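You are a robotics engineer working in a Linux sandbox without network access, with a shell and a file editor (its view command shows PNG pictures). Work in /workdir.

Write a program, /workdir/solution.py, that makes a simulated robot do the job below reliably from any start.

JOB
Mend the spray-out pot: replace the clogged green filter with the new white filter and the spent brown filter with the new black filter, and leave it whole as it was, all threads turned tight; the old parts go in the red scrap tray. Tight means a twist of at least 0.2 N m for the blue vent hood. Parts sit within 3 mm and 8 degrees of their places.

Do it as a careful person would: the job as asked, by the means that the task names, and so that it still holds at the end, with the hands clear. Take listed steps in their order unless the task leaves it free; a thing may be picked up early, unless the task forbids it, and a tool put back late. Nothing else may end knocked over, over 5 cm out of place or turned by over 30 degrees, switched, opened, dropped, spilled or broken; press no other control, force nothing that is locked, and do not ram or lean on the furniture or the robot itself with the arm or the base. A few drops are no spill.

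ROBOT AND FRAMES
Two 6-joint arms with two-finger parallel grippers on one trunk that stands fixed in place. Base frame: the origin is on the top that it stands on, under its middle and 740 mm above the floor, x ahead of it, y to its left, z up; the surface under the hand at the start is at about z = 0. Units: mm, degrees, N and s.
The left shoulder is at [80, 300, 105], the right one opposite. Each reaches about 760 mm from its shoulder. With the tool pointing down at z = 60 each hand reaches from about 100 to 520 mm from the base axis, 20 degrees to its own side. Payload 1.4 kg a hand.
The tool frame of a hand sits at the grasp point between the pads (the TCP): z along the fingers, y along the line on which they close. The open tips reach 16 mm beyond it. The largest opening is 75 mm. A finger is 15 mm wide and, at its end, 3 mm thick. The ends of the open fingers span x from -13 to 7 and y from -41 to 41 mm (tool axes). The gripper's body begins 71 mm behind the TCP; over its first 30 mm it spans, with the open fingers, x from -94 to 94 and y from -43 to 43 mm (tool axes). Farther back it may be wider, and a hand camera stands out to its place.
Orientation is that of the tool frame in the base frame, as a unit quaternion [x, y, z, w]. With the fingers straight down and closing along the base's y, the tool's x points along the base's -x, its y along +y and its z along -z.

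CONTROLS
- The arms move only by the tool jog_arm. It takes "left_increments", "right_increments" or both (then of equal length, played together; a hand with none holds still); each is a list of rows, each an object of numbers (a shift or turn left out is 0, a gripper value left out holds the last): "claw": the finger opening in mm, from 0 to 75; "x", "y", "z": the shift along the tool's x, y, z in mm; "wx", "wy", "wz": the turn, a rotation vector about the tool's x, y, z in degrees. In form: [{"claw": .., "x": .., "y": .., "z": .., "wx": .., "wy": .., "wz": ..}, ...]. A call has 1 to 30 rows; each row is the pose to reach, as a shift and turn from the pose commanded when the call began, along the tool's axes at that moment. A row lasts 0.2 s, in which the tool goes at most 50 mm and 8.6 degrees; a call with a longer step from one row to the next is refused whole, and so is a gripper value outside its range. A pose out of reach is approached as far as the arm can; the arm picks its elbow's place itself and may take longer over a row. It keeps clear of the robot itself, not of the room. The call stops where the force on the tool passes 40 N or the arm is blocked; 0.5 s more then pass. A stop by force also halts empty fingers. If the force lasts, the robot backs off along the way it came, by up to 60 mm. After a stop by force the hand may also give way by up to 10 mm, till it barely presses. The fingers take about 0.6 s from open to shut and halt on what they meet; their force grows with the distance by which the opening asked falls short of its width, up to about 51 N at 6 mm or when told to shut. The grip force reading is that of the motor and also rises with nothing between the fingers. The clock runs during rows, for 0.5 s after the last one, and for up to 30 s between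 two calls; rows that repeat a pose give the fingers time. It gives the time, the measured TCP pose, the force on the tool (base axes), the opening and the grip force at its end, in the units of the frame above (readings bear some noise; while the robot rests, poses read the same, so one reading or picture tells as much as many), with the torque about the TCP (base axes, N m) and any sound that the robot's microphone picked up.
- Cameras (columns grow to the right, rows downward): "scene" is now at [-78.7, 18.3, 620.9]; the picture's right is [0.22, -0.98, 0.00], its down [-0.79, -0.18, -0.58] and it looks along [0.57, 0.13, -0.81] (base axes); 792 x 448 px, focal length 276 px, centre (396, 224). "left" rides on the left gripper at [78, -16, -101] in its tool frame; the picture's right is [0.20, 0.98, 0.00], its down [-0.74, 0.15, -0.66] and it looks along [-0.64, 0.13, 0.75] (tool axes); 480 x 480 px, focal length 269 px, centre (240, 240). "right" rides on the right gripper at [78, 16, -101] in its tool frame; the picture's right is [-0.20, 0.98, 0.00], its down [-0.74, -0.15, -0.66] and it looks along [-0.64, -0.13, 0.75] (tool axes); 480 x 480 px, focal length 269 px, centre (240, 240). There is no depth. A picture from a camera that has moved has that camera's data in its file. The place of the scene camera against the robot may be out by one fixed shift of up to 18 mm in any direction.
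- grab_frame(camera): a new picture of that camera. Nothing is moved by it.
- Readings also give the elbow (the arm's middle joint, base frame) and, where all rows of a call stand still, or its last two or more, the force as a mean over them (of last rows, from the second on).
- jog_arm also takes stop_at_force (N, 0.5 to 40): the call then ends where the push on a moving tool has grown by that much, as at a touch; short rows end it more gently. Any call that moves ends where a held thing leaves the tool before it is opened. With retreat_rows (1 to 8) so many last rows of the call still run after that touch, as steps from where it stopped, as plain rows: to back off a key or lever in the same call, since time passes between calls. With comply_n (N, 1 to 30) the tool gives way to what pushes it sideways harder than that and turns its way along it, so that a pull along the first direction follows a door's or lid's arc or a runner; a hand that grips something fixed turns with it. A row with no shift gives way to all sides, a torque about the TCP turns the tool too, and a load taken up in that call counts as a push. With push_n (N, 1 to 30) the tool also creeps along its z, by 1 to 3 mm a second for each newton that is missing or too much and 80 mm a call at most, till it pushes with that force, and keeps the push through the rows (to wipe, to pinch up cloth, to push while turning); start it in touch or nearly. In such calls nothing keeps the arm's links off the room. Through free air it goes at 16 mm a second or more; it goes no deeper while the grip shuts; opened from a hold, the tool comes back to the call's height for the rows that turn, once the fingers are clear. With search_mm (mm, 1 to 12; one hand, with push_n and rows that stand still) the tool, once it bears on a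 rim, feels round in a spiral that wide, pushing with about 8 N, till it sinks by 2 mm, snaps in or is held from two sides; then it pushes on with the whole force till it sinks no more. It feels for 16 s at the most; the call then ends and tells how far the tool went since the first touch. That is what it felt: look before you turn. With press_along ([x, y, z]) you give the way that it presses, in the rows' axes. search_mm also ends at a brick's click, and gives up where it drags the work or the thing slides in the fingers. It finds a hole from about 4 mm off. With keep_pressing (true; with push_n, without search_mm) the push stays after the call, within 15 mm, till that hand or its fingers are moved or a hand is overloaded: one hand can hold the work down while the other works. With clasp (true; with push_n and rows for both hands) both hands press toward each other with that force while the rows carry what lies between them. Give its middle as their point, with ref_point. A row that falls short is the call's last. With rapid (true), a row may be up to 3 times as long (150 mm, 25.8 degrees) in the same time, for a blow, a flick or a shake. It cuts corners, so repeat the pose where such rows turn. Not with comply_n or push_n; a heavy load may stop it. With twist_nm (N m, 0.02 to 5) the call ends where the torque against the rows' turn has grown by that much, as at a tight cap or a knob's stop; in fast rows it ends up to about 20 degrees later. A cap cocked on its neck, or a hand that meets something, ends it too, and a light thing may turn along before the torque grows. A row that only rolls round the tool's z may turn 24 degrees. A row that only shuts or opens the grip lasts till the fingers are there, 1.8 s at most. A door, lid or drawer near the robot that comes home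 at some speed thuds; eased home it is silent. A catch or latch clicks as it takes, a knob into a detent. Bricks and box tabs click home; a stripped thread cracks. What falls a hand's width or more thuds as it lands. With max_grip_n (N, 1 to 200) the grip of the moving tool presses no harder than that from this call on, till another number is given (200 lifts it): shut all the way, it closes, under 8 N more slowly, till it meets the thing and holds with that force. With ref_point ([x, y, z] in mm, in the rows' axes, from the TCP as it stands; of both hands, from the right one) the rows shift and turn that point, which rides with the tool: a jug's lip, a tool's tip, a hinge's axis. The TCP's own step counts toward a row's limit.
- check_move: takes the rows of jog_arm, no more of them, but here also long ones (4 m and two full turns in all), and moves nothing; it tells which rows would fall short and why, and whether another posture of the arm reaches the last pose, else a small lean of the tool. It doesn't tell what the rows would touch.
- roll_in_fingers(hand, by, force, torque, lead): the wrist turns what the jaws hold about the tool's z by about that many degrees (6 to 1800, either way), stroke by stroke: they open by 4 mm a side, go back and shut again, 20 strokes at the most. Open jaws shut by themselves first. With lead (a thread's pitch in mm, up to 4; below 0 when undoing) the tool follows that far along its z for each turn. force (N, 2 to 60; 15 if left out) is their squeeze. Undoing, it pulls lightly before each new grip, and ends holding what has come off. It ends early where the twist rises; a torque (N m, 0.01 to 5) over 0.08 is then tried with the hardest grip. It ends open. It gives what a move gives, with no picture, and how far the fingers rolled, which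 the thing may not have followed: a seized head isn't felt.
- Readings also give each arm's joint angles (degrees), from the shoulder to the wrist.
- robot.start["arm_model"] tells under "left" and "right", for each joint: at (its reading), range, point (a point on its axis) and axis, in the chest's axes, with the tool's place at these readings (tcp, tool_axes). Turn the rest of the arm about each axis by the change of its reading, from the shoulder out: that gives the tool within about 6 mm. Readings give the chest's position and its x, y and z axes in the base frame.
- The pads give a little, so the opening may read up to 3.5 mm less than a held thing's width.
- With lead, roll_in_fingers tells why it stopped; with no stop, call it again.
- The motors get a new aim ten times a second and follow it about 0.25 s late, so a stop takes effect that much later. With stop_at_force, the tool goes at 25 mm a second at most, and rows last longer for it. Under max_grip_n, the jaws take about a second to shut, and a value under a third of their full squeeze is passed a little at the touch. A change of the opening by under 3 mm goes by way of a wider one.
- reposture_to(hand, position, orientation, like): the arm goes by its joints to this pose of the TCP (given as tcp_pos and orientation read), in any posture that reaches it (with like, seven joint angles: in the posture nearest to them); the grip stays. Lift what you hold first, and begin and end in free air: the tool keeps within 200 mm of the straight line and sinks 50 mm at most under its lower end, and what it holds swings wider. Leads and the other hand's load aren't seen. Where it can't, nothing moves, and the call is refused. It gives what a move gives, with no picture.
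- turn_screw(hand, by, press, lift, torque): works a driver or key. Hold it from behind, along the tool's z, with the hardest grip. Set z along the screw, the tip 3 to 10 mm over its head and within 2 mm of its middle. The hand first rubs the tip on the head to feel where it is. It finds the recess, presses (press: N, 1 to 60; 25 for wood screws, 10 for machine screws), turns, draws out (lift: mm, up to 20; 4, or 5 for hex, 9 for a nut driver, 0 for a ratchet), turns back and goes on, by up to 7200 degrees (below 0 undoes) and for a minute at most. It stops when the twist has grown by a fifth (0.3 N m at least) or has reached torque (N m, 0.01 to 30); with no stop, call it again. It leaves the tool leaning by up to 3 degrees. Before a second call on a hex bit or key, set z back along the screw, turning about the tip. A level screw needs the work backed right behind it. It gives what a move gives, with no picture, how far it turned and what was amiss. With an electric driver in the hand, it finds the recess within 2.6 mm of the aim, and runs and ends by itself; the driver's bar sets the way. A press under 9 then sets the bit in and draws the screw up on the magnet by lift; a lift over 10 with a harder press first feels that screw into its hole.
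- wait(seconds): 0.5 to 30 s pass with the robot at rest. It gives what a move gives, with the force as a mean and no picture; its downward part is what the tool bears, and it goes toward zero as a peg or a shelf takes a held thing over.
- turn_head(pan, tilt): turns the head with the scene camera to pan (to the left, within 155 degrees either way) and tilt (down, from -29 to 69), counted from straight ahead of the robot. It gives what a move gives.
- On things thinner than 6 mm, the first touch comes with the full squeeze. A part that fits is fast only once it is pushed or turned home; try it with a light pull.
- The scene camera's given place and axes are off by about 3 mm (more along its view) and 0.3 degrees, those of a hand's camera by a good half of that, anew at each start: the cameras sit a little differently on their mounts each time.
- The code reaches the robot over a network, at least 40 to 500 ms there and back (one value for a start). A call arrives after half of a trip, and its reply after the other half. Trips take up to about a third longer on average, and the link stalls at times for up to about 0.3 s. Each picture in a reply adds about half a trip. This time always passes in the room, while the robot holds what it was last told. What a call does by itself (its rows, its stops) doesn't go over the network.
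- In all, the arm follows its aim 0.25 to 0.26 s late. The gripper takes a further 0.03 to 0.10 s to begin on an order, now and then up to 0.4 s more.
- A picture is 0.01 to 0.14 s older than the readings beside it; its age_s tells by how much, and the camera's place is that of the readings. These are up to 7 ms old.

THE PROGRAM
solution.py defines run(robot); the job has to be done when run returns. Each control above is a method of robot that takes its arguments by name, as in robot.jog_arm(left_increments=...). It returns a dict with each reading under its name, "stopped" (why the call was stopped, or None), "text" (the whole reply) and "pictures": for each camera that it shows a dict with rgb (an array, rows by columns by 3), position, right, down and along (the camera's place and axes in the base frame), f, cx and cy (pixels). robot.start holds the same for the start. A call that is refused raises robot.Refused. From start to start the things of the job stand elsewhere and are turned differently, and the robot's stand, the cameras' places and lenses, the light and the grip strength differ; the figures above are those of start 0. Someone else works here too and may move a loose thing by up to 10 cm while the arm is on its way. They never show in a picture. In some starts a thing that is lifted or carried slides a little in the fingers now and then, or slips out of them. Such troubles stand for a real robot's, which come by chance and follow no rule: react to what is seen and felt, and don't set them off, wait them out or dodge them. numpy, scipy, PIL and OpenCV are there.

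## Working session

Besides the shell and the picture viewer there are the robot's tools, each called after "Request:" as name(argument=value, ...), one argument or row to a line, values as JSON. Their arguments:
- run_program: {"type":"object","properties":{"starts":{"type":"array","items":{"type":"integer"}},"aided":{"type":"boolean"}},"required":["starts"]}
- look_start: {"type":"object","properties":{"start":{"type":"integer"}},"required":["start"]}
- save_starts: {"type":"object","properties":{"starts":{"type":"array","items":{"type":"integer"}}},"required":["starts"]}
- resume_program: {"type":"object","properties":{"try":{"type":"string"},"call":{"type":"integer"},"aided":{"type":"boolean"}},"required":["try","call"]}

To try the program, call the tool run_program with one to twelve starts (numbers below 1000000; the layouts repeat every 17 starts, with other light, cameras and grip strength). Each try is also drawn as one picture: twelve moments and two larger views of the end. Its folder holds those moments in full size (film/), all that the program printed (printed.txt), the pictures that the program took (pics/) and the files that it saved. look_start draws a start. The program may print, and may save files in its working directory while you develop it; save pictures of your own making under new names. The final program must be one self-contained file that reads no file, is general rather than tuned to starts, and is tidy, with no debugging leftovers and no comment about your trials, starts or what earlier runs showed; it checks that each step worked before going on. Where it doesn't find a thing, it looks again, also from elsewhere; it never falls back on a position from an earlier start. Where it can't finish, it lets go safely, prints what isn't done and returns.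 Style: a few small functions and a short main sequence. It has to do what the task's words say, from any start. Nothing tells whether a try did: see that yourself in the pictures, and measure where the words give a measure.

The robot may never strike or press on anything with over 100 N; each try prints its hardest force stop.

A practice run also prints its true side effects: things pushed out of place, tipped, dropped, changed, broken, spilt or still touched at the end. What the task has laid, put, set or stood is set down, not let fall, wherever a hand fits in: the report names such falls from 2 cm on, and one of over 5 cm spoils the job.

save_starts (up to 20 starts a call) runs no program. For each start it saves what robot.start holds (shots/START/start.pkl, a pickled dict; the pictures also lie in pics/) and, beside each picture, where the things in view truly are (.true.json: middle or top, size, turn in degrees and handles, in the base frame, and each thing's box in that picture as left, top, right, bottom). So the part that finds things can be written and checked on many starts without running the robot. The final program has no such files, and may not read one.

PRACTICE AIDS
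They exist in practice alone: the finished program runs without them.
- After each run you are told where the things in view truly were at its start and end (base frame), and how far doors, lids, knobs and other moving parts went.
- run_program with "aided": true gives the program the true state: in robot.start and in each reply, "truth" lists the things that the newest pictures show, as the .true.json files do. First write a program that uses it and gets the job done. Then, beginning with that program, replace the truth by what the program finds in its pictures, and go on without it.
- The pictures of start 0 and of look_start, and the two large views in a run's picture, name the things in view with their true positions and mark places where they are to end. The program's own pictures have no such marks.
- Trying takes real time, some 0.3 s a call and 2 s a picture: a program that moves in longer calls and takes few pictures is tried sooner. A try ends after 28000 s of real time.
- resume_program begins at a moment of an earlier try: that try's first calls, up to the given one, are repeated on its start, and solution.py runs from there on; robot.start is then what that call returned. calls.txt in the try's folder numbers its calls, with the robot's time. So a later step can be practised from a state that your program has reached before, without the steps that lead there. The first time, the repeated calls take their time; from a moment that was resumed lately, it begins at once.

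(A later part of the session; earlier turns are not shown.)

```bash
cd /workdir; cat src/c_*.py src/d_*.py
```

```text
# ---------------------------------------------------------------- seeing

CELL = 2.5
CLOSE, WIDE = 7.5, 40  # how far from its last place a thing is sought
PLAN = grid(np.arange(-60, 640, CELL), np.arange(-600, 600, CELL))  # the table from above
WORKSPACE = (PLAN[..., 0] > 20) & (norm(abs(PLAN) - [60, 300, 0], axis=-1) < 540)


class View:
    """A picture with its camera.

    free marks the pixels that the hand leaves clear and region the table to search;
    depths tells how much nearer or farther than expected things may seem.
    """
    region, depths = WORKSPACE, (0,)

    def __init__(self, picture, correction=np.eye(4)):
        axes = Rotation.from_matrix(np.array([picture['right'], picture['down'], picture['along']]).T)
        self.pose = correction @ frame(picture['position'], axes.as_rotvec(degrees=True))
        self.focal, self.centre = picture['f'], np.array([picture['cx'], picture['cy']]) - 0.5
        self.rgb = cv2.GaussianBlur(picture['rgb'].astype(np.float32), (0, 0), 0.6)
        self.grey = self.rgb.mean(axis=2)
        self.free = np.pad(np.ones(np.subtract(self.grey.shape, 6), np.uint8), 3)

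    def project(self, points):
        local = apply(inv(self.pose), points)
        return local[..., :2] / np.maximum(local[..., 2:], 1) * self.focal + self.centre

    def cover(self, points):
        hull = cv2.convexHull(self.project(points).reshape(-1, 2).round().astype(np.int32))
        cv2.fillConvexPoly(self.free, hull, 0)
        cv2.polylines(self.free, [hull], True, 0, 3)

    @staticmethod
    def sample(image, pixels):
        count = pixels.size // 2
        rows = np.resize(pixels.astype(np.float32), (count // 1024 + 1, 1024, 2))
        values = cv2.remap(image, rows, None, cv2.INTER_LINEAR).reshape(-1, *image.shape[2:])
        return values[:count].reshape(pixels.shape[:-1] + image.shape[2:])

    def at(self, image, points):
        return self.sample(image, self.project(points))

    @cached_property
    def tones(self):
        """Lightness, redness and blueness as logarithms, against the table's colour."""
        red, green, blue = np.moveaxis(np.log(self.rgb + 4), -1, 0)
        tones = np.dstack([np.log(self.grey + 4), red - green, blue - green])
        table = self.at(tones, PLAN[WORKSPACE & (self.at(self.free, PLAN) > 0) & (PLAN[..., 0] < 450)])
        greyish = table[(table[:, 1] < 0.45) & (table[:, 0] > 3.7)]
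        return tones - np.median(greyish if len(greyish) else tones.reshape(-1, 3), axis=0)

    def trace(self, shape, pose):
        """The shape's edges: points, their pixels, outward normals in the picture, looks."""
        points, directions, looks = shape.edges(apply(inv(pose), self.pose[:3, 3]))
        pixels = self.project(apply(pose, points))
        along = unit(self.project(apply(pose, points + directions)) - pixels)
        return points, pixels, along[:, ::-1] * [-1, 1], looks

    def contrast(self, pixels, normals, looks, reach):
        """Offsets along the normals, and how well the picture shows each edge at them."""
        offsets = np.arange(-reach - 2, reach + 2.1, 0.5)
        grey = self.sample(self.grey, pixels[..., None, :] + offsets[:, None] * normals[:, None])
        step = grey[..., 6:-2] - grey[..., 2:-6]
        inner, outer = grey[..., 4:-4] - grey[..., :-8], grey[..., 4:-4] - grey[..., 8:]
        found = np.choose(looks[:, None], [abs(step), step, -step, np.minimum(inner, outer),
                                           -np.maximum(inner, outer)])
        return offsets[4:-4], found / (grey.mean(axis=-1, keepdims=True) + 10)

    def nearest_edges(self, pixels, normals, looks, reach):
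        """How far along its normal each edge lies, and a weight for it."""
        offsets, found = self.contrast(pixels, normals, looks, reach + 0.5)
        peaks = np.where(found[:, 1:-1] >= np.maximum(found[:, :-2], found[:, 2:]), found[:, 1:-1], 0).clip(0)
        best = np.argmax(np.sqrt(peaks) * np.exp(-0.5 * (offsets[1:-1] / reach) ** 2), axis=1)
        rows = np.arange(len(best))
        a, b, c = (found[rows, best + k] for k in range(3))
        fraction = np.clip((c - a) / np.maximum(2 * b - a - c, 1e-6), -1, 1)
        return offsets[best + 1] + fraction / 4, np.clip((peaks[rows, best] - 0.03) / 0.15, 0, 1)


def fit(view, shape, start, spread, reaches=(5, 4, 3, 2, 1.5, 1.5)):
    """Draw a pose onto the picture's edges. spread: how far its shift and turn may plausibly be off.

    Returns the share of the outline that matches, and the pose.
    """
    change, stiffness = np.zeros(6), np.array(spread, float) ** -2
    for reach in reaches:
        trials = change + 0.1 * np.eye(7, 6, -1)
        pose, *nearby = start @ frame(trials[:, :3], trials[:, 3:])
        traced = view.trace(shape, pose)
        shown = view.sample(view.free, traced[1]) > 0
        if shown.mean() < 0.15:
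            return 0.0, start
        points, pixels, normals, looks = (column[shown] for column in traced)
        offsets, weights = view.nearest_edges(pixels, normals, looks, reach)
        slopes = 10 * ((view.project([apply(near, points) for near in nearby]) - pixels) * normals).sum(axis=2).T
        step = np.zeros(6)
        for _ in range(4):
            trust = 0.5 * weights / (1 + (4 * (offsets - slopes @ step) / reach) ** 2)
            step = np.linalg.solve(slopes.T @ (trust[:, None] * slopes) + np.diag(stiffness),
                                   slopes.T @ (trust * offsets) - stiffness * change)
        change += step
    match = weights @ np.exp(-((offsets - slopes @ step) / 0.7) ** 2) / max(shown.sum(), 0.3 * len(shown))
    return float(match), start @ frame(change[:3], change[3:])


def best_of(scored):
    return max(scored, key=lambda entry: entry[0], default=(0.0, None))


def search(view, shape, guesses, radius, spread):
    """Slide each guessed pose about within a radius, fit the likeliest, return the best match and pose."""
    steps = CELL * np.arange(-(radius // CELL), radius // CELL + 1)
    shifts = grid(steps, steps).reshape(-1, 3)
    starts = []
    for guess, depth in product(guesses, view.depths if radius > CLOSE else (0,)):
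        guess = frame(depth * unit(guess[:3, 3] - view.pose[:3, 3])) @ guess
        points, _, normals, looks = (column[::2] for column in view.trace(shape, guess))
        pixels = view.project(apply(guess, points) + shifts[:, None])
        shown = view.sample(view.free, pixels) > 0
        strength = np.clip(view.contrast(pixels, normals, looks, 1.5)[1].max(axis=-1) / 0.3, 0, 1)
        scores = (strength * shown).sum(axis=1) / np.maximum(shown.sum(axis=1), 0.5 * len(points))
        for _ in range(2):
            best = scores.argmax()
            starts.append((scores[best], frame(shifts[best]) @ guess))
            scores[norm(shifts - shifts[best], axis=1) < 6] = 0
    starts.sort(key=lambda entry: -entry[0])
    match, pose = best_of(fit(view, shape, pose, spread) for _, pose in starts[:6])
    return best_of([(match, pose), fit(view, shape, pose, spread, (12, 9, 6, 4, 3, 2, 1.5, 1.5))])


def patches(view, image, z, inside, outside, least, count, headings=(0,), size=40, region=None):
    """Poses at height z where the image is higher inside than outside (tests on x and y), best first."""
    shown = view.at(view.free, PLAN + z * UP).astype(np.float32)
    plan = view.at(image.astype(np.float32), PLAN + z * UP) * shown
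    steps = np.arange(-size, size + 1, CELL)

    def mean_over(test, heading):
        kernel = test(*apply(spin(-heading), grid(steps, steps)).T[:2]).T.astype(np.float32)
        return cv2.filter2D(plan, -1, kernel) / np.maximum(cv2.filter2D(shown, -1, kernel), kernel.sum() / 2)

    scores = np.array([mean_over(inside, heading) - mean_over(outside, heading) for heading in headings])
    steep = unit(view.pose[:3, 3] - PLAN - z * UP)[..., 2] > 0.5
    best = scores.max(axis=0) * steep * (region or view.region)
    peaks = np.argwhere((best == ndimage.maximum_filter(best, 13)) & (best > least))
    return [frame(PLAN[i, j] + z * UP, headings[scores[:, i, j].argmax()] * UP)
            for i, j in sorted(peaks, key=lambda cell: -best[tuple(cell)])[:count]]


def band(inner, outer):
    return lambda x, y: (np.hypot(x, y) >= inner) & (np.hypot(x, y) <= outer)


# ---------------------------------------------------------------- things

def balls(centres, radius):
    """Rows of x, y, z and radius: the room that something takes up."""
    centres = np.reshape(centres, (-1, 3))
    return np.c_[centres, np.broadcast_to(radius, len(centres))]


class Thing:
    """Something on the table; pose is where it was last seen."""
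    pose = None

    def room(self, pose):
        return balls(apply(pose, self.bulk[:, :3]), self.bulk[:, 3])

    def has_colour(self, view, pose):
        return True

    def surest(self, view, matches):
        return best_of((match, pose) for match, pose in matches if match >= self.sure and self.has_colour(view, pose))

    def see(self, view, radius):
        """Look for it within a radius of its last place; unless that is a close one, then anywhere in the view."""
        match, pose = (0, None) if self.pose is None else self.near(view, self.pose, radius)
        if radius > CLOSE and not self.surest(view, [(match, pose)])[0]:
            match, pose = self.surest(view, self.anywhere(view))
        if match >= self.likely:
            self.pose = pose
        return match >= self.likely


class Leaflet(Thing):
    name, likely, sure = 'leaflet', 0.5, 0.6
    bulk = np.r_[balls(grid(np.linspace(0, 1, 11), np.linspace(-1, 1, 15)) @ [LEAFLET_TOP, LEAFLET_SIDE, UP], 22),
                 balls((10270, 0, 0), 10000)]  # and the wall behind it

    def near(self, view, pose, radius):
        return fit(view, LEAFLET, pose, (10, radius, 8, 0.3, 0.5, 3), (12, 8, 6, 4, 3, 2))

    def anywhere(self, view):
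        feet = patches(view, view.tones[..., 0].clip(-0.2, 0.5), 0, lambda x, y: (abs(x - 7) < 6) & (abs(y) < 213),
                       lambda x, y: (abs(x + 7) < 6) & (abs(y) < 213), 0.05, 5, range(-66, 67, 3), 220, True)
        return [self.near(view, foot @ frame(slide * LEFT), 30) for foot in feet for slide in (-50, -25, 0, 25, 50)]

    def table_in_front(self):
        x, y, _ = np.moveaxis(apply(inv(self.pose), PLAN), -1, 0)
        return WORKSPACE & ((x < -15) | (abs(y) > 230 + x))


class Filter(Thing):
    radius, height, grip_height, squeeze, opening = 22.5, 16, 7, 15, 64
    likely, sure, spread = 0.3, 0.43, (5, 5, 5, 8, 8, 1)
    variants = np.r_[[np.eye(4)], rise(8) @ frame(turn=18 * circle(6)) @ rise(-8)]
    bulk = balls(15 * circle(8) + 8 * UP, 9)

    def __init__(self, colour):
        self.colour, self.name = colour, colour + ' filter'
        self.shape = WHITE_FILTER if colour == 'white' else DARK_FILTER

    def tones_at(self, view, pose, radius=15.5):
        return np.median(view.at(view.tones, apply(pose, radius * circle(24) + 15.5 * UP)), axis=0)

    def has_colour(self, view, pose):
        """All filters have the same light rim, which tells black from white in shadow."""
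        light, red, blue = self.tones_at(view, pose)
        dark = light < self.tones_at(view, pose, 22)[0] - 0.2
        plain, stained = max(abs(red), abs(blue)) < 0.25, blue < -0.25 and dark
        from_above = angle_between(view.pose[:3, 3] - apply(pose, 16 * UP), pose[:3, 2]) < 70
        return from_above and {'white': plain and not dark and light > -1, 'black': plain and dark and light < -0.4,
                               'green': stained and red <= 0.2, 'brown': stained and red > 0.2}[self.colour]

    def near(self, view, pose, radius):
        return search(view, self.shape, pose @ self.variants, radius, self.spread)

    def anywhere(self, view):
        light, _, blue = np.moveaxis(view.tones, -1, 0)
        if self.colour == 'white':
            tops = patches(view, light, 19, band(11, 19), lambda x, y: band(0, 7)(x, y) | band(26, 28)(x, y), 0.1, 10)
        else:
            lack = light if self.colour == 'black' else blue
            tops = patches(view, -lack.clip(-1.2, 0), 19, band(11, 19), band(27, 36), 0.1, 20)
        return [self.near(view, top @ rise(-self.height), 8) for top in tops]


class Hood(Thing):
    name, shape = 'hood', HOOD
    radius, height, grip_height, squeeze, opening = 29, 46, 28, 45, 75
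    likely, sure, spread = 0.4, 0.46, (5, 5, 5, 4, 4, 10)
    variants = spin(np.arange(-18, 19, 9))
    bulk = balls([17 * circle(8) + z * UP for z in (12, 34)], 13)

    def near(self, view, pose, radius):
        return search(view, HOOD, pose @ self.variants, radius, self.spread)

    def anywhere(self, view):
        blue = (view.tones[..., 2] - view.tones[..., 1]).clip(0, 1)
        return [self.near(view, top @ rise(-self.height), 12) for z in (0, POST_FOOT + HOOD_SEAT)
                for top in patches(view, blue, z + self.height, band(0, 28), band(33, 40), 0.15, 3)]


class Pot(Thing):
    """parts lists what sits on it, from the bottom up."""
    name, likely, sure, spread = 'pot', 0.3, 0.38, (6, 6, 6, 3, 3, 10)
    bulk = np.r_[balls(36 * circle(12) + [-17, 0, -21], 13), balls(56 * circle(12) + [-17, 0, -100], 11),
                 balls([(-17, 0, -55)], 48), balls([(0, 0, 8), (0, 0, 24), (-44, 0, -3), (-50, 0, 1)], 9),
                 balls(np.linspace((-60, 0, 5), (-105, 0, 12), 6), 11), balls([(-112, 0, 24), (-120, 0, 32)], 20)]

    def __init__(self, filters, hood):
        self.parts, self.hood = [*filters, hood], hood

    @property
    def shape(self):
        shape = OPEN_POT if self.parts else BARE_POT
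        for level, part in enumerate(self.parts):
            shape = shape.topped(part.shape, level * part.height)
        return shape

    def seat(self, part):
        """Where a part comes to lie when it is put on."""
        below = self.parts.index(part) if part in self.parts else len(self.parts)
        return self.pose @ rise(HOOD_SEAT + THREAD_LENGTH if part is self.hood else part.height * below)

    def holds(self, part):
        return part in self.parts

    def see(self, view, radius):
        found = self.see_by_hood(view, radius) if self.holds(self.hood) else super().see(view, radius)
        for part in self.parts:
            if found and part is not self.hood:
                part.pose = self.seat(part)
        return found

    def see_by_hood(self, view, radius):
        """The hood tells the pot's place and the body its heading, which is kept if the body is out of sight."""
        if not self.hood.see(view, radius):
            return False
        centred = unspun(self.hood.pose) @ rise(-HOOD_SEAT - THREAD_LENGTH / 2)
        match, pose = best_of(fit(view, HOODED_POT, start, (0.3, 0.3, 3, 1, 1, 10))
                              for start in centred @ spin(np.arange(0, 360, 20)))
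        if match >= self.sure:
            self.pose = pose
        elif self.pose is not None:
            self.pose = centred @ spin(heading_of(self.pose[:, 0]))
        return self.pose is not None

    def has_caught(self, part, view):
        """Whether a close view shows that a filter has fallen onto the post."""
        if part is self.hood or self.holds(self.hood) or apart(view.pose, self.pose) > 300:
            return False
        level = part.height * len(self.parts)
        match, pose = search(view, self.shape.topped(part.shape, level), [self.pose], WIDE, self.spread)
        own_match, part.pose = fit(view, part.shape, pose @ rise(level), (1, 1, 1, 2, 2, 1))
        return match >= self.sure and own_match >= part.likely and part.has_colour(view, part.pose)

    def near(self, view, pose, radius):
        return search(view, self.shape, pose @ spin((-15, 0, 15) if radius > CLOSE else (0,)), radius, self.spread)

    def anywhere(self, view):
        lids = patches(view, -view.tones[..., 0].clip(-0.8, 0), 80, band(0, 45), band(70, 80), 0.3, 4, size=80)
        rough = [search(view, self.shape, lid @ spin(turn + np.array([-20, 0, 20])) @ frame((17, 0, 26)), 25, self.spread)
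                 for lid in lids for turn in range(0, 360, 60)]
        return [self.near(view, pose, 15) for _, pose in sorted(rough, key=lambda entry: -entry[0])[:2] if pose is not None]


class Tray(Thing):
    name, half = 'scrap tray', frame((36, 0, 4))  # the half that is filled next
    bulk = balls(np.concatenate([np.linspace(a, b, 14, endpoint=False) for a, b, _ in chain(
        [(82, 67, 14), (-82, 67, 14), (-82, -67, 14), (82, -67, 14), (82, 67, 14)], ANY)]), 8)

    def seat(self, part):
        return self.pose @ self.half

    def holds(self, part):
        return (abs(apply(inv(self.pose), part.pose[:3, 3])) < [70, 55, 25]).all()

    def keep_clear_of(self, part):
        self.half = frame((-np.copysign(36, (inv(self.pose) @ part.pose)[0, 3]), 0, 4))

    def see(self, view, radius):
        """Lay its outline over the red in the picture."""
        red = (view.tones[..., 1] > 0.45) * (view.free > 0) * np.float32(1)
        votes, steps = view.at(2 * red - view.free, PLAN + 18 * UP), np.arange(-110, 111, CELL)
        turns, scores = np.arange(-88, 89, 4), []
        before = frame() if self.pose is None else self.pose
        for turn in turns:
            outline = (abs(apply(spin(-turn - heading_of(before[:, 0])), grid(steps, steps))) < [84, 69, 1]).all(axis=-1)
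            scores.append(cv2.filter2D(votes, -1, np.float32(outline / outline.sum())) * WORKSPACE)
            if self.pose is not None:
                scores[-1] += 0.08 * np.cos(np.radians(turn)) ** 2 - norm(PLAN - before[:3, 3], axis=-1).clip(0, 100) / 2000
        best, i, j = np.unravel_index(np.argmax(scores), np.shape(scores))
        if scores[best][i, j] >= 0.35:
            self.pose = frame(PLAN[i, j], (turns[best] + heading_of(before[:, 0])) * UP)
        return scores[best][i, j] >= 0.35


class Spot(Thing):
    """A bare patch of table."""
    name = 'free spot'

    def __init__(self, pose):
        self.pose = pose

    def seat(self, part):
        return self.pose

    def holds(self, part):
        return part.pose[2, 3] < 30

    def see(self, view, radius):
        return True


def bare_patches(view):
    """Points between the arms where a view shows bare table, each with the bare radius round it."""
    light, red, blue = np.moveaxis(view.tones, -1, 0)
    bare = (ndimage.gaussian_gradient_magnitude(light, 1) < 0.035) & (light > -0.8) & (np.hypot(red, blue) < 0.2)
    clear = CELL * ndimage.distance_transform_edt(view.at(bare * view.free, PLAN) * view.region * (abs(PLAN[..., 1]) < 340))
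    return [(point, radius) for point, radius in zip(PLAN[::8, ::8].reshape(-1, 3), clear[::8, ::8].flat) if radius > 25]
```

```bash
cd /workdir; cat src/e_*.py src/f_*.py
```

```text
# ---------------------------------------------------------------- arms

# For each joint: the step from the joint before it, its axis, and the range that is used.
JOINTS = [((0, 0, 0), UP, -140, 140), ((20, 0, 0), LEFT, -50, 118), ((0, 0, 264.1), LEFT, 30, 175),
          ((-59.9, 0, 245), LEFT, -88, 88), ((0, 0, 73.7), AHEAD, -88, 88), ((0, 0, 0), UP, -118, 118)]
WRIST_TO_TOOL = np.array([44, 0, 166.6])
GRIP_POINT = np.array([1.5, 0, 13])  # between the very tips, as the filters are flat
CAMERA = np.array([78, 16, -98])


class Linkage:
    """The geometry of one arm."""

    def __init__(self, side):
        self.side, self.sign = side, 1 if side == 'right' else -1
        self.base = np.array([60, -300 * self.sign, 105])

    def joints(self, tools):
        """The joint angles for an array of tool poses."""
        wrist = tools[:, :3, 3] - tools[:, :3, :3] @ WRIST_TO_TOOL - self.base
        swing = heading_of(wrist)
        pitch, yaw, roll = Rotation.from_matrix((spin(-swing) @ tools)[:, :3, :3]).as_euler('YXZ').T
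        out, up = norm(wrist[:, :2], axis=1) - 20 - 73.7 * np.sin(pitch), wrist[:, 2] - 73.7 * np.cos(pitch)
        bend = np.arccos(np.clip((out ** 2 + up ** 2 - 264.1 ** 2 - 252.2 ** 2) / (2 * 264.1 * 252.2), -1, 1))
        shoulder = np.arctan2(out, up) - np.arctan2(252.2 * np.sin(bend), 264.1 + 252.2 * np.cos(bend))
        elbow = bend + np.arctan2(59.9, 245)
        return np.c_[swing, np.degrees([shoulder, elbow, pitch % (2 * np.pi) - shoulder - elbow, yaw, roll]).T]

    def links(self, joints):
        """The poses of the links, and last of the tool, for an array of joint angles."""
        poses = [frame(self.base)]
        for (step, axis, _, _), angles in zip(JOINTS, joints.T):
            poses.append(poses[-1] @ frame(step, np.outer(angles, axis)))
        return poses[1:] + [poses[-1] @ frame(WRIST_TO_TOOL)]

    def bent(self, tools, angles):
        """An array of tool poses after each joint has turned by an angle."""
        return self.links(self.joints(tools) + angles)[-1]

    def room(self, joints, gap=75, extra=np.empty((0, 4))):
        """Balls round the arm, for an array of joint angles; extra ones may be given in the tool frame."""
        _, upper, fore, wrist, _, _, tool = self.links(joints)
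        finger = np.array([(4, 2, 12, 3), (-4, 2, 12, 3), (-4, 5, -8, 10), (-20, 12, -42, 22)]) + [0, gap / 2, 0, 0]
        body = np.array([(35, 0, -100, 28), (-43, 0, -100, 52), (-44, 0, -165, 42), (-76, 25, -89, 30), (-76, -25, -89, 30)])
        line_of_sight = balls(np.outer([0.4, 0.6, 1], CAMERA * [1, self.sign, 1]), [10, 10, 24])
        pieces = [(upper, balls(np.linspace(0, 264, 6)[:, None] * UP, 42)),
                  (fore, balls(np.linspace((-60, 0, 60), (-60, 0, 245), 4), 38)), (wrist, balls((-66, 0, 74), 45)),
                  (tool, np.r_[body, line_of_sight, finger, finger * [1, -1, 1, 1], extra])]
        return np.hstack([np.dstack([local[:, :3] @ link[:, :3, :3].swapaxes(1, 2) + link[:, None, :3, 3],
                                     np.tile(local[:, 3], (len(joints), 1))]) for link, local in pieces])

    def bulk(self, tool, margin):
        return self.room(self.joints(tool[None]))[0] + [0, 0, 0, margin]

    def raised(self, swing=0, reach=210, height=210, lean=25):
        """A tool pose high over the table; the default is the arm's rest."""
        return frame(self.base * [1, 1, 0]) @ spin(swing) @ frame((reach, 0, height), (180 - lean) * LEFT)


class Arm(Linkage):
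    """told is the tool's pose as read, pose the same corrected by slack, the error of each joint's reading."""

    def __init__(self, robot, side):
        super().__init__(side)
        self.robot, self.slack, self.sightings = robot, np.zeros(6), []
        self.part, self.held = None, None  # what it holds, and the pose of that in the tool frame
        self.parked, self.bearing, self.ceiling = False, False, 0
        self.read(robot.start)
        fingers = Shape(lines=[line for contour in finger_contours(self.gap) for line in chain(contour, DARK)])
        _, seen = fit(View(robot.start['pictures'][side]), fingers, self.pose, (2, 2, 2, 0.01, 0.01, 0.01),
                      (8, 6, 4, 3, 2, 1.5))
        self.camera_shift = inv(seen) @ self.pose

    def read(self, reply):
        turn = Rotation.from_quat(reply[self.side + '_orientation']).as_rotvec(degrees=True)
        self.told, self.gap = frame(reply[self.side + '_tcp_pos'], turn), reply[self.side + '_finger_gap']
        self.pose, self.reply = self.bent(self.told[None], self.slack)[0], reply

    def calibrate(self, pot):
        """Learn the slack from a look at the pot, which truly stands upright on the table."""
        self.sightings.append((self.told, inv(self.pose) @ pot.pose))
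        tools, seen = map(np.array, zip(*self.sightings))

        def errors(slack):
            poses = self.bent(tools, slack) @ seen
            return np.r_[40 * poses[:, :2, 2].ravel(), (poses[:, 2, 3] - POST_FOOT) / 4, slack / 3]

        self.slack, before = least_squares(errors, self.slack).x, self.pose
        self.read(self.reply)
        for thing in (pot, *pot.parts):
            thing.pose = self.pose @ inv(before) @ thing.pose

    def take(self, part, pose):
        """Note that a part is in the fingers, and where."""
        held = inv(self.pose) @ pose
        self.part, self.held = part, held @ spin(heading_of(-held[0]))

    def view(self):
        """A picture from the hand. It also tells how a held part now sits in the fingers."""
        picture = self.robot.grab_frame(camera=self.side)['pictures'][self.side]
        view, part = View(picture, self.pose @ self.camera_shift @ inv(self.told)), self.part
        view.depths = (-20, 0, 20)
        if part:
            match, pose = part.near(view, self.pose @ self.held, CLOSE)
            if match >= part.likely:
                self.take(part, pose)
            view.cover(apply(self.pose @ self.held, [(part.radius + 1) * circle(24) + z * UP for z in (0, part.height)]))
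        for contour in finger_contours(self.gap):
            view.cover(apply(self.pose, contour))
        view.cover(apply(self.pose, grid([-60, 20], [-70, 70]) - 55 * UP))
        return view

    def steps_to(self, poses):
        """Steps are taken from the measured pose, which cancels the arm's sag."""
        return inv(self.told) @ self.bent(poses, -self.slack)

    def rows(self, steps, claw=None):
        fingers = {} if claw is None else {'claw': claw}
        return {self.side + '_increments': [dict(zip(('x', 'y', 'z', 'wx', 'wy', 'wz'), row), **fingers)
                                            for row in np.c_[steps[:, :3, 3], turn_of(steps)].tolist()]}

    def can_follow(self, poses):
        return 'every row is in reach' in self.robot.check_move(**self.rows(self.steps_to(poses)))['text']

    def send(self, poses, claw=None, **options):
        """One row for each pose. Returns why they stopped, if so."""
        told, steps = self.told, self.steps_to(poses)
        self.read(self.robot.jog_arm(**self.rows(steps, claw), **options))
        stopped, missed = self.reply['stopped'], inv(told @ steps[-1]) @ self.told
        self.parked, self.bearing = False, 'push_n' in options and not stopped
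        if not (stopped or self.bearing) and apart(missed, frame()) > 15:
            self.read(self.robot.jog_arm(**self.rows(between(frame(), missed, 12))))  # takes back the aim
            stopped = 'fell short'
        if self.part and self.gap < 2 * self.part.radius - 8:
            part, self.part = self.part, None
            part.pose = None
            raise Trouble(f'the {part.name} slipped out of the fingers')
        return stopped

    def follow(self, path, pace=30, turn_pace=6, **options):
        """Go along a dense path of poses, so many mm and degrees a row. Returns why it stopped, if so."""
        moves = inv(path[:-1]) @ path[1:]
        effort = np.cumsum(np.maximum(norm(moves[:, :3, 3], axis=1) / pace, norm(turn_of(moves), axis=1) / turn_pace))
        marks = np.linspace(0, effort[-1], int(effort[-1]) + 2)[1:]
        rows = path[1:][np.searchsorted(effort, marks)]
        for batch in np.array_split(rows, len(rows) // 30 + 1):
            stopped = self.send(batch, **options)
            if stopped:
                return stopped

    def move(self, goal, pace=12):
        return self.follow(between(self.pose, goal), pace)

    def set_fingers(self, gap, **options):
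        """Open or shut them. A push is taken back meanwhile, or the soft arm would drop."""
        self.send(np.array([rise(4 * self.bearing) @ self.pose] * 2), gap, **options)

    def pressing(self, force):
        return {'push_n': force, 'press_along': (-self.told[2, :3]).tolist()}

    def press(self, force, depth=0):
        """Sink softly, through about so much free air, till the hand bears down with a force."""
        for _ in range(4):
            height = self.pose[2, 3]
            self.send(np.array([self.pose] * min(int(depth / 2.2) + 5, 30)), **self.pressing(force))
            sunk = height - self.pose[2, 3]
            depth -= sunk
            if min(sunk, depth) < 2.5:
                return

    def back_off(self):
        """Rise to the height from which the hand came down."""
        if self.pose[2, 3] < self.ceiling - 5:
            self.move(rise(self.ceiling - self.pose[2, 3]) @ self.pose, 8)


# ---------------------------------------------------------------- planning

TRUNK = np.r_[balls(np.linspace((-20, 0, 0), (-60, 0, 500), 12), 60),
              balls([(60, y, z) for y in (-300, 300) for z in (20, 55, 90)], 62)]
LEANS, HEADINGS, STROKE = (-24, -16, -8, 0, 6, 12, 16, 20, 24, 28, 32, 36), np.arange(-105, 106, 15), 90
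TOO_TIGHT, HOVER = 6, 62
ELBOW_ROOM = 362  # how far an elbow may stick out toward the wall on the right


def hold(part, lean):
    """The pose that a part is meant to have in the tool frame."""
    return frame(GRIP_POINT) @ inv(frame(part.grip_height * UP, (180 - lean) * LEFT))


def tool_for(place, heading, held):
    """The tool pose, facing a heading, that goes with a held part being at a place."""
    return unspun(place) @ spin(heading) @ inv(held)


def way_down(place, heading, held, turning):
    """Tool poses from above a place down to it, and if turning, on through a stroke."""
    turns = STROKE * np.array([0, 0.25, 0.5, 0, -0.25, -0.5]) if turning else np.zeros(1)
    return np.r_[rise([HOVER, 25]) @ tool_for(place, heading, held), tool_for(place, heading + turns, held)]


def tightness(arm, joints, gap, obstacles, load=np.empty((0, 4))):
    """For each set of joint angles, how near the arm comes to things and to its limits: 0 is roomy."""
    room = arm.room(joints, gap, load)
    upper_arm, others = room[:, :6], room[:, 6:]
    centres, radii = others[..., :3], others[0, :, 3]
    clear = (cdist(centres.reshape(-1, 3), obstacles[:, :3]) - obstacles[:, 3]).min(axis=1).reshape(len(joints), -1)
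    own = norm(centres[:, 4:, None] - upper_arm[:, None, :, :3], axis=-1).min(axis=2) - upper_arm[0, 0, 3]
    clear[:, 4:] = np.minimum(clear[:, 4:], own)
    clear = np.minimum(clear, centres[..., 2] + np.where(radii < 20, 20, -12))
    low, high = np.array([joint[2:] for joint in JOINTS]).T + arm.slack
    margins = np.c_[(clear - radii) / np.clip(radii, 6, 22), (joints - low - 2) / 6, (high - 2 - joints) / 6]
    elbow = (centres[:, 4:, 1].min(axis=1).clip(max=-ELBOW_ROOM) - upper_arm[:, -1, 1]) / 4
    return ((1 - margins).clip(0) ** 2).sum(axis=1) + TOO_TIGHT * (margins[:, -12:].min(axis=1) < 0) + elbow.clip(0, 4)


def rate_headings(arm, part, place, held, obstacles, turning=False):
    """Each heading that leaves room for the way down to a place, with its cost before it."""
    headings = heading_of(place[:3, 3] - arm.base) + HEADINGS
    tools = rise([0, 25, HOVER])[:, None] @ tool_for(place, headings, held)
    costs = tightness(arm, arm.joints(tools.reshape(-1, 4, 4)), part.opening, obstacles).reshape(3, -1)
    strokes = ndimage.maximum_filter1d(costs[0], STROKE // 15 + 1, mode='constant', cval=np.inf) if turning else 0
    costs = costs.max(axis=0) + strokes + (HEADINGS / 120) ** 2 + (norm((place[:3, 3] - arm.base)[:2]) / 500) ** 4
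    return [(cost, heading) for cost, heading in zip(costs, headings) if cost < TOO_TIGHT]


def least_cost(rated):
    return min(rated, default=[2 * TOO_TIGHT])[0]


def route(arm, goal, obstacles):
    """A dense path of tool poses to a goal: straight in the joints, or by way of high postures."""
    start, end = arm.joints(np.array([arm.pose, goal]))
    postures = product((start[0], end[0]), (170, 230, 300, 370), (190, 240, 290), (25, 42))
    high = arm.joints(np.array([arm.raised(*posture) for posture in postures])).reshape(2, -1, 6)
    plans = [[start, end]] + [[start, *way, end] for a, b in zip(*high) for way in ([a], [b], [a, b])]
    load = arm.part.room(arm.held) if arm.part else np.empty((0, 4))

    def lengths(plan):
        return np.cumsum([0, *norm(np.diff(plan, axis=0) * [1, 1, 1, 0.5, 0.5, 0.3], axis=1)])

    def sampled(plan, count):
        marks = lengths(plan)
        return np.array([np.interp(np.linspace(0, marks[-1], count), marks, angles) for angles in zip(*plan)]).T

    def cost(plan):
        costs = tightness(arm, sampled(plan, 40), arm.gap, obstacles, load)
        return lengths(plan)[-1] * (0.1 + costs.mean()) + 30 * costs.max()

    return arm.links(sampled(min(plans, key=cost), 400))[-1]
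```

```bash
cd /workdir; cat src/g_*.py src/h_*.py
```

```text
# ---------------------------------------------------------------- the bench

class Bench:
    """The robot and what it knows of the things before it."""

    def __init__(self, robot):
        self.robot, self.arms = robot, [Arm(robot, side) for side in ('left', 'right')]
        self.green, self.brown, self.white, self.black = map(Filter, ('green', 'brown', 'white', 'black'))
        self.hood, self.tray, self.leaflet = Hood(), Tray(), Leaflet()
        self.pot = Pot([self.green, self.brown], self.hood)
        self.things = [self.leaflet, self.pot, self.tray, self.hood, self.green, self.brown, self.white, self.black]
        self.lean, self.spots = 20, []  # the favoured lean of the hands, and the free spots used so far

    def other(self, arm):
        return self.arms[arm is self.arms[0]]

    def obstacles(self, arm, ignored=None):
        """Balls round all that an arm could hit. The other arm counts as being at its rest."""
        other = self.other(arm)
        rooms = [thing.room(thing.pose) for thing in self.things
                 if thing.pose is not None and thing not in (ignored, arm.part)]
        return np.vstack([TRUNK, other.bulk(other.raised(), 30), *rooms])

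    def travel(self, arm, path, claw=None):
        arm.ceiling = 0
        if arm.follow(path, claw=claw):
            raise Trouble(f'the {arm.side} hand was held up on its way')

    def withdraw(self, arm, inward=0):
        arm.back_off()
        self.travel(arm, route(arm, arm.raised(arm.sign * inward), self.obstacles(arm)))
        arm.parked = inward == 0

    def park(self, *arms):
        for arm in arms:
            if not arm.parked:
                self.withdraw(arm)

    def holds(self, part, onward):
        """Each cost, arm and way to hold a part. Those cost less that also serve an onward place."""
        for arm, lean in product(self.arms, LEANS):
            held, cost = hold(part, lean), min(((lean - self.lean) / 20) ** 2, 1.5)
            if onward is not None:
                cost += min(least_cost(rate_headings(arm, part, onward, held, self.obstacles(arm, part))), 3)
            yield cost, arm, held

    def approach(self, part, place, holds, turning):
        """Take a hand to above a place, in the roomiest way that the robot allows. Returns arm and heading."""
        choices = [(extra + cost, arm, held, heading) for extra, arm, held in holds
                   for cost, heading in rate_headings(arm, part, place, held, self.obstacles(arm, part), turning)]
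        for _, arm, held, heading in sorted(choices, key=lambda choice: choice[0])[:100]:
            self.park(self.other(arm))
            down = way_down(place, heading, held, turning)
            path = route(arm, down[0], self.obstacles(arm))
            if arm.can_follow(np.r_[path[20::20], down]):
                self.travel(arm, path, None if arm.part else part.opening)
                arm.held = held
                return arm, heading
        raise Trouble(f'there is no room for a hand with the {part.name}')

    def head_view(self):
        return View(self.robot.grab_frame(camera='scene')['pictures']['scene'])

    def views(self):
        """Ever more thorough looks over the table."""
        yield from (arm.view() for arm in self.arms if not arm.parked)
        yield self.head_view()
        self.park(*self.arms)
        for arm in self.arms:
            for inward in (30, 65, 0):
                yield self.head_view()
                yield arm.view()
                self.withdraw(arm, inward)

    def cropped(self, view):
        """Keep searches off the leaflet, whose pictures show the same things."""
        if self.leaflet.pose is not None:
            view.region = self.leaflet.table_in_front()
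        return view

    def sees(self, thing, view):
        return thing.see(self.cropped(view), WIDE)

    def find(self, thing):
        """Look till it is found. A part that has fallen may have landed on the pot."""
        pot, loose = self.pot, isinstance(thing, (Filter, Hood))
        for view in self.views():
            if loose and pot.has_caught(thing, view) or self.sees(thing, view):
                if loose and apart(thing.pose, pot.seat(thing)) < 40:
                    pot.parts.append(thing)
                return
        thing.pose = None
        raise Trouble(f'the {thing.name} is nowhere to be seen')

    def locate(self, *things):
        for thing in (self.pot, *things):
            if thing.pose is None:
                self.find(thing)

    def lose(self, part):
        part.pose = None
        if self.pot.holds(part):
            self.pot.parts.remove(part)

    def free_spot(self, arm):
        """A new spot for what a hand holds: bare, easy to get at, and out of the way."""
        view, obstacles = self.cropped(self.head_view()), self.obstacles(arm) + [0, 0, 0, 20]
        for ball in np.vstack([each.bulk(each.pose, 10) for each in self.arms]):
            view.cover(ball[:3] + ball[3] * circle(12))
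        shunned = [thing.pose[:2, 3] for thing in (self.pot, self.hood, self.white, self.black, *self.spots)
                   if thing.pose is not None and thing is not arm.part]
        _, point = best_of((4 * min(radius, 60) + norm(point[:2] - shunned, axis=1).clip(0, 150).sum()
                            - 50 * least_cost(rate_headings(arm, arm.part, frame(point), arm.held, obstacles)), point)
                           for point, radius in bare_patches(view))
        if point is None:
            raise Trouble('no bare patch of table is to be seen')
        self.spots.append(Spot(frame(point)))
        return self.spots[-1]


# ---------------------------------------------------------------- steps

UNDO, DO_UP = 1, -1
PUSH = 13  # keeps the pot from turning along with the hood
FREE_STROKES = 8  # the thread has two turns
TIGHT = 0.5  # as read, with the friction of the joints in it
RETRIES = np.array([(0, 0, 0), (0, 0, 0), (2.5, 0, 0), (-2.5, 0, 0), (0, 2.5, 0), (0, -2.5, 0)])


def survey(bench):
    """Draw both hands back and note where everything is."""
    for _ in range(2):
        view = bench.head_view()
        for thing in (bench.leaflet, bench.pot, bench.tray, bench.white, bench.black):
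            bench.sees(thing, view)
        bench.park(*bench.arms)
    bench.locate(bench.tray, bench.white, bench.black)


def reach_over(bench, part, holds, thing, place, turning=False):
    """Bring a hand above place(), till a look at the thing from there confirms it. Returns arm and heading."""
    for attempt in range(5):
        arm, heading = bench.approach(part, place(), holds, turning)
        if not bench.sees(thing, arm.view()):
            bench.find(thing)
            continue
        if thing is bench.pot:
            arm.calibrate(thing)
        down = way_down(place(), heading, arm.held, turning)
        cramped = tightness(arm, arm.joints(down), part.opening, bench.obstacles(arm, part)).max() > 1.5
        if apart(arm.pose, down[0]) < 30 and (attempt or not cramped) and arm.can_follow(down):
            arm.ceiling = down[0, 2, 3]
            return arm, heading
    raise Trouble(f'no hand can get at the {thing.name}')


def close_in(arm, thing, place, heading, height, tolerance):
    """Move and look by turns, till the hand is truly so high above place()."""
    for _ in range(3):
        aimed = place()
        stopped = arm.move(tool_for(aimed @ rise(height), heading, arm.held))
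        if stopped or not thing.see(arm.view(), CLOSE) or apart(aimed, place()) > 15:
            raise Trouble(f'the {thing.name} is not where it was')
        miss = apart(arm.pose, tool_for(place() @ rise(height), heading, arm.held))
        if miss < tolerance:
            return
    if miss > tolerance + 5:
        raise Trouble(f'the hand does not come to the {thing.name}')


def get_at(bench, part, onward=None):
    """Set open fingers round a part that is to go to an onward place. Returns arm and heading."""
    source = bench.pot if bench.pot.holds(part) else part
    screwed = source is bench.pot and part is bench.hood
    arm, heading = reach_over(bench, part, list(bench.holds(part, onward)), source, lambda: part.pose, screwed)
    close_in(arm, source, lambda: part.pose, heading, 20, 6)
    close_in(arm, source, lambda: part.pose, heading, 0, 3)
    return arm, heading


def grip(arm, part):
    arm.set_fingers(0, max_grip_n=part.squeeze)
    if abs(arm.gap - 2 * part.radius + 1) > 5:
        raise Trouble(f'the fingers did not close on the {part.name}')


def let_go(arm, opening=75):
    arm.part = None
    arm.set_fingers(opening)
    arm.back_off()


def progress(arm, path):
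    return norm(path[:, :3, :3] - arm.pose[:3, :3], axis=(1, 2)).argmin()


def strokes(bench, arm, heading, way):
    """Grip the hood again and again, and yield the path of each stroke."""
    hood, angles = bench.hood, heading + way * STROKE * np.array([0, 0.5, -0.5])
    seen = []
    for before, angle in zip([heading, *angles], angles):
        arm.follow(tool_for(hood.pose, np.linspace(before, angle, 100), arm.held))
        if not hood.see(arm.view(), CLOSE):
            raise Trouble('the hood is not where it was')
        seen.append([*hood.pose[:3, 3], *turn_of(unspun(hood.pose))])
    # The hood seems to move as the hand goes round it, so the stroke follows a curve through the three looks.
    sweep = np.linspace(angles[2], angles[1], 101)
    curve = np.vander(sweep, 3) @ np.polyfit(angles, seen, 2)
    path = frame(curve[:, :3], curve[:, 3:]) @ spin(sweep) @ inv(arm.held)
    while True:
        close_in(arm, hood, lambda: hood.pose, sweep[0], 0, 2.5)
        path = frame(tool_for(hood.pose, sweep[0], arm.held)[:3, 3] - path[0, :3, 3]) @ path
        grip(arm, hood)
        yield path
        arm.set_fingers(hood.opening)
        arm.follow(path[progress(arm, path) + 1::-1])


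def turn_briskly(arm, path, **options):
    arm.press(PUSH)
    return arm.follow(path, turn_pace=4, **arm.pressing(PUSH), **options)


def turn_tight(arm, path):
    """Do the rest of a stroke in small steps, and read the twist after each. Returns whether it is tight."""
    arm.press(PUSH)
    marks = path[progress(arm, path)::4]
    for step in inv(marks[:-1]) @ marks[1:]:
        arm.send(np.array([arm.pose @ step] * 3), **arm.pressing(PUSH))
        if arm.reply[arm.side + '_ft_torque'][2] >= TIGHT:
            return True
    return False


def unscrew(bench):
    """Turn the hood back by well over its two turns, and lift it a little to see that the pot stays."""
    pot, hood = bench.pot, bench.hood
    arm, heading = get_at(bench, hood)
    paths = strokes(bench, arm, heading, UNDO)
    for path in islice(paths, FREE_STROKES + 1):
        turn_briskly(arm, path)
    arm.follow(next(paths)[:51])
    pot.see(arm.view(), CLOSE)
    stood = pot.pose
    pot.parts.remove(hood)
    arm.take(hood, arm.pose @ arm.held)
    arm.move(rise(25) @ arm.pose, 5)
    if not pot.see(arm.view(), CLOSE) or apart(pot.pose, stood) > 12:
        arm.press(4, 25)
        arm.part = None
        pot.parts.append(hood)
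        raise Trouble('the hood is still on its thread')


def pick_up(bench, part, onward):
    arm, _ = get_at(bench, part, onward)
    grip(arm, part)
    bench.lose(part)
    arm.take(part, arm.pose @ arm.held)
    arm.back_off()
    return arm


def put_on_post(bench, arm, part, heading):
    """Aim from just above the post and let the part sink; if it catches, lift it and aim again."""
    pot = bench.pot
    top = POST_HEIGHT - (pot.seat(part) - pot.pose)[2, 3]
    for offset in apply(spin(heading), RETRIES):
        def place():
            return frame(offset) @ pot.seat(part)

        close_in(arm, pot, place, heading, top + 20, 8)
        close_in(arm, pot, place, heading, top + 9, 4)
        arm.move(tool_for(place() @ rise(top + 4), heading, arm.held))
        arm.press(4, top + 4)
        if (arm.pose @ arm.held)[2, 3] < pot.seat(part)[2, 3] + 6:
            return pot.parts.append(part)
    raise Trouble(f'the {part.name} does not go onto the pot')


def put_down(bench, arm, goal):
    part = arm.part
    _, heading = reach_over(bench, part, [(0, arm, arm.held)], goal, lambda: goal.seat(part))
    if goal is bench.pot:
        put_on_post(bench, arm, part, heading)
    else:
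        arm.move(rise(30) @ tool_for(frame(goal.seat(part)[:3, 3]), heading, arm.held))
        arm.press(4, 50)
    part.pose = arm.pose @ arm.held
    let_go(arm, 2 * part.radius + 10)
    view = arm.view()
    if not (part.see(view, CLOSE) and goal.see(view, CLOSE) and goal.holds(part)):
        bench.lose(part)
        raise Trouble(f'the {part.name} has not stayed in its place')


def bring(bench, part, goal):
    """Take a part to the pot or the tray."""
    bench.locate(part, goal)
    if not goal.holds(part):
        put_down(bench, pick_up(bench, part, goal.seat(part)), goal)


def scrap(bench, part):
    bring(bench, part, bench.tray)
    bench.tray.keep_clear_of(part)


def take_off_hood(bench):
    bench.locate(bench.hood)
    if bench.pot.holds(bench.hood):
        unscrew(bench)
        free_hands(bench)


def screw_on(bench):
    """Put the hood on, turn it till it is tight, and see that it has gone down to its seat."""
    hood, pot = bench.hood, bench.pot
    bring(bench, hood, pot)
    arm, heading = get_at(bench, hood)
    paths = enumerate(islice(strokes(bench, arm, heading, DO_UP), FREE_STROKES + 6))
    tight = any((count >= FREE_STROKES or turn_briskly(arm, path, twist_nm=0.4)) and turn_tight(arm, path)
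                for count, path in paths)
    arm.set_fingers(hood.opening)
    close_in(arm, pot, lambda: hood.pose, heading, 0, 6)
    arm.back_off()
    if not tight or (inv(pot.pose) @ hood.pose)[2, 3] > HOOD_SEAT + 3.5:
        take_off_hood(bench)
        raise Trouble('the hood does not run down its thread')


def free_hands(bench):
    """Set down what a hand holds, and get the fingers clear."""
    for arm in bench.arms:
        if arm.part:
            arm.back_off()
            put_down(bench, arm, bench.free_spot(arm))
        elif not arm.parked:
            let_go(arm)


def clear_away(bench):
    free_hands(bench)
    bench.park(*bench.arms)


def persist(bench, step, *arguments):
    """Try a step till it works, each time with the hands held differently."""
    for attempt, bench.lean in enumerate((20, 20, 28, 12, 34, 20)):
        try:
            if attempt:
                free_hands(bench)
            step(bench, *arguments)
            return True
        except (Trouble, bench.robot.Refused) as trouble:
            print(trouble)
    return False


def run(robot):
    bench = Bench(robot)
    steps = [('find the things', survey),
             ('take the hood off', take_off_hood),
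             ('scrap the brown filter', scrap, bench.brown),
             ('scrap the green filter', scrap, bench.green),
             ('fit the white filter', bring, bench.white, bench.pot),
             ('fit the black filter', bring, bench.black, bench.pot),
             ('screw the hood on tight', screw_on)]
    while steps and persist(bench, *steps[0][1:]):
        steps.pop(0)
    persist(bench, clear_away)
    print('Not done: ' + ', '.join(step[0] for step in steps) if steps else 'The pot is mended.')
```

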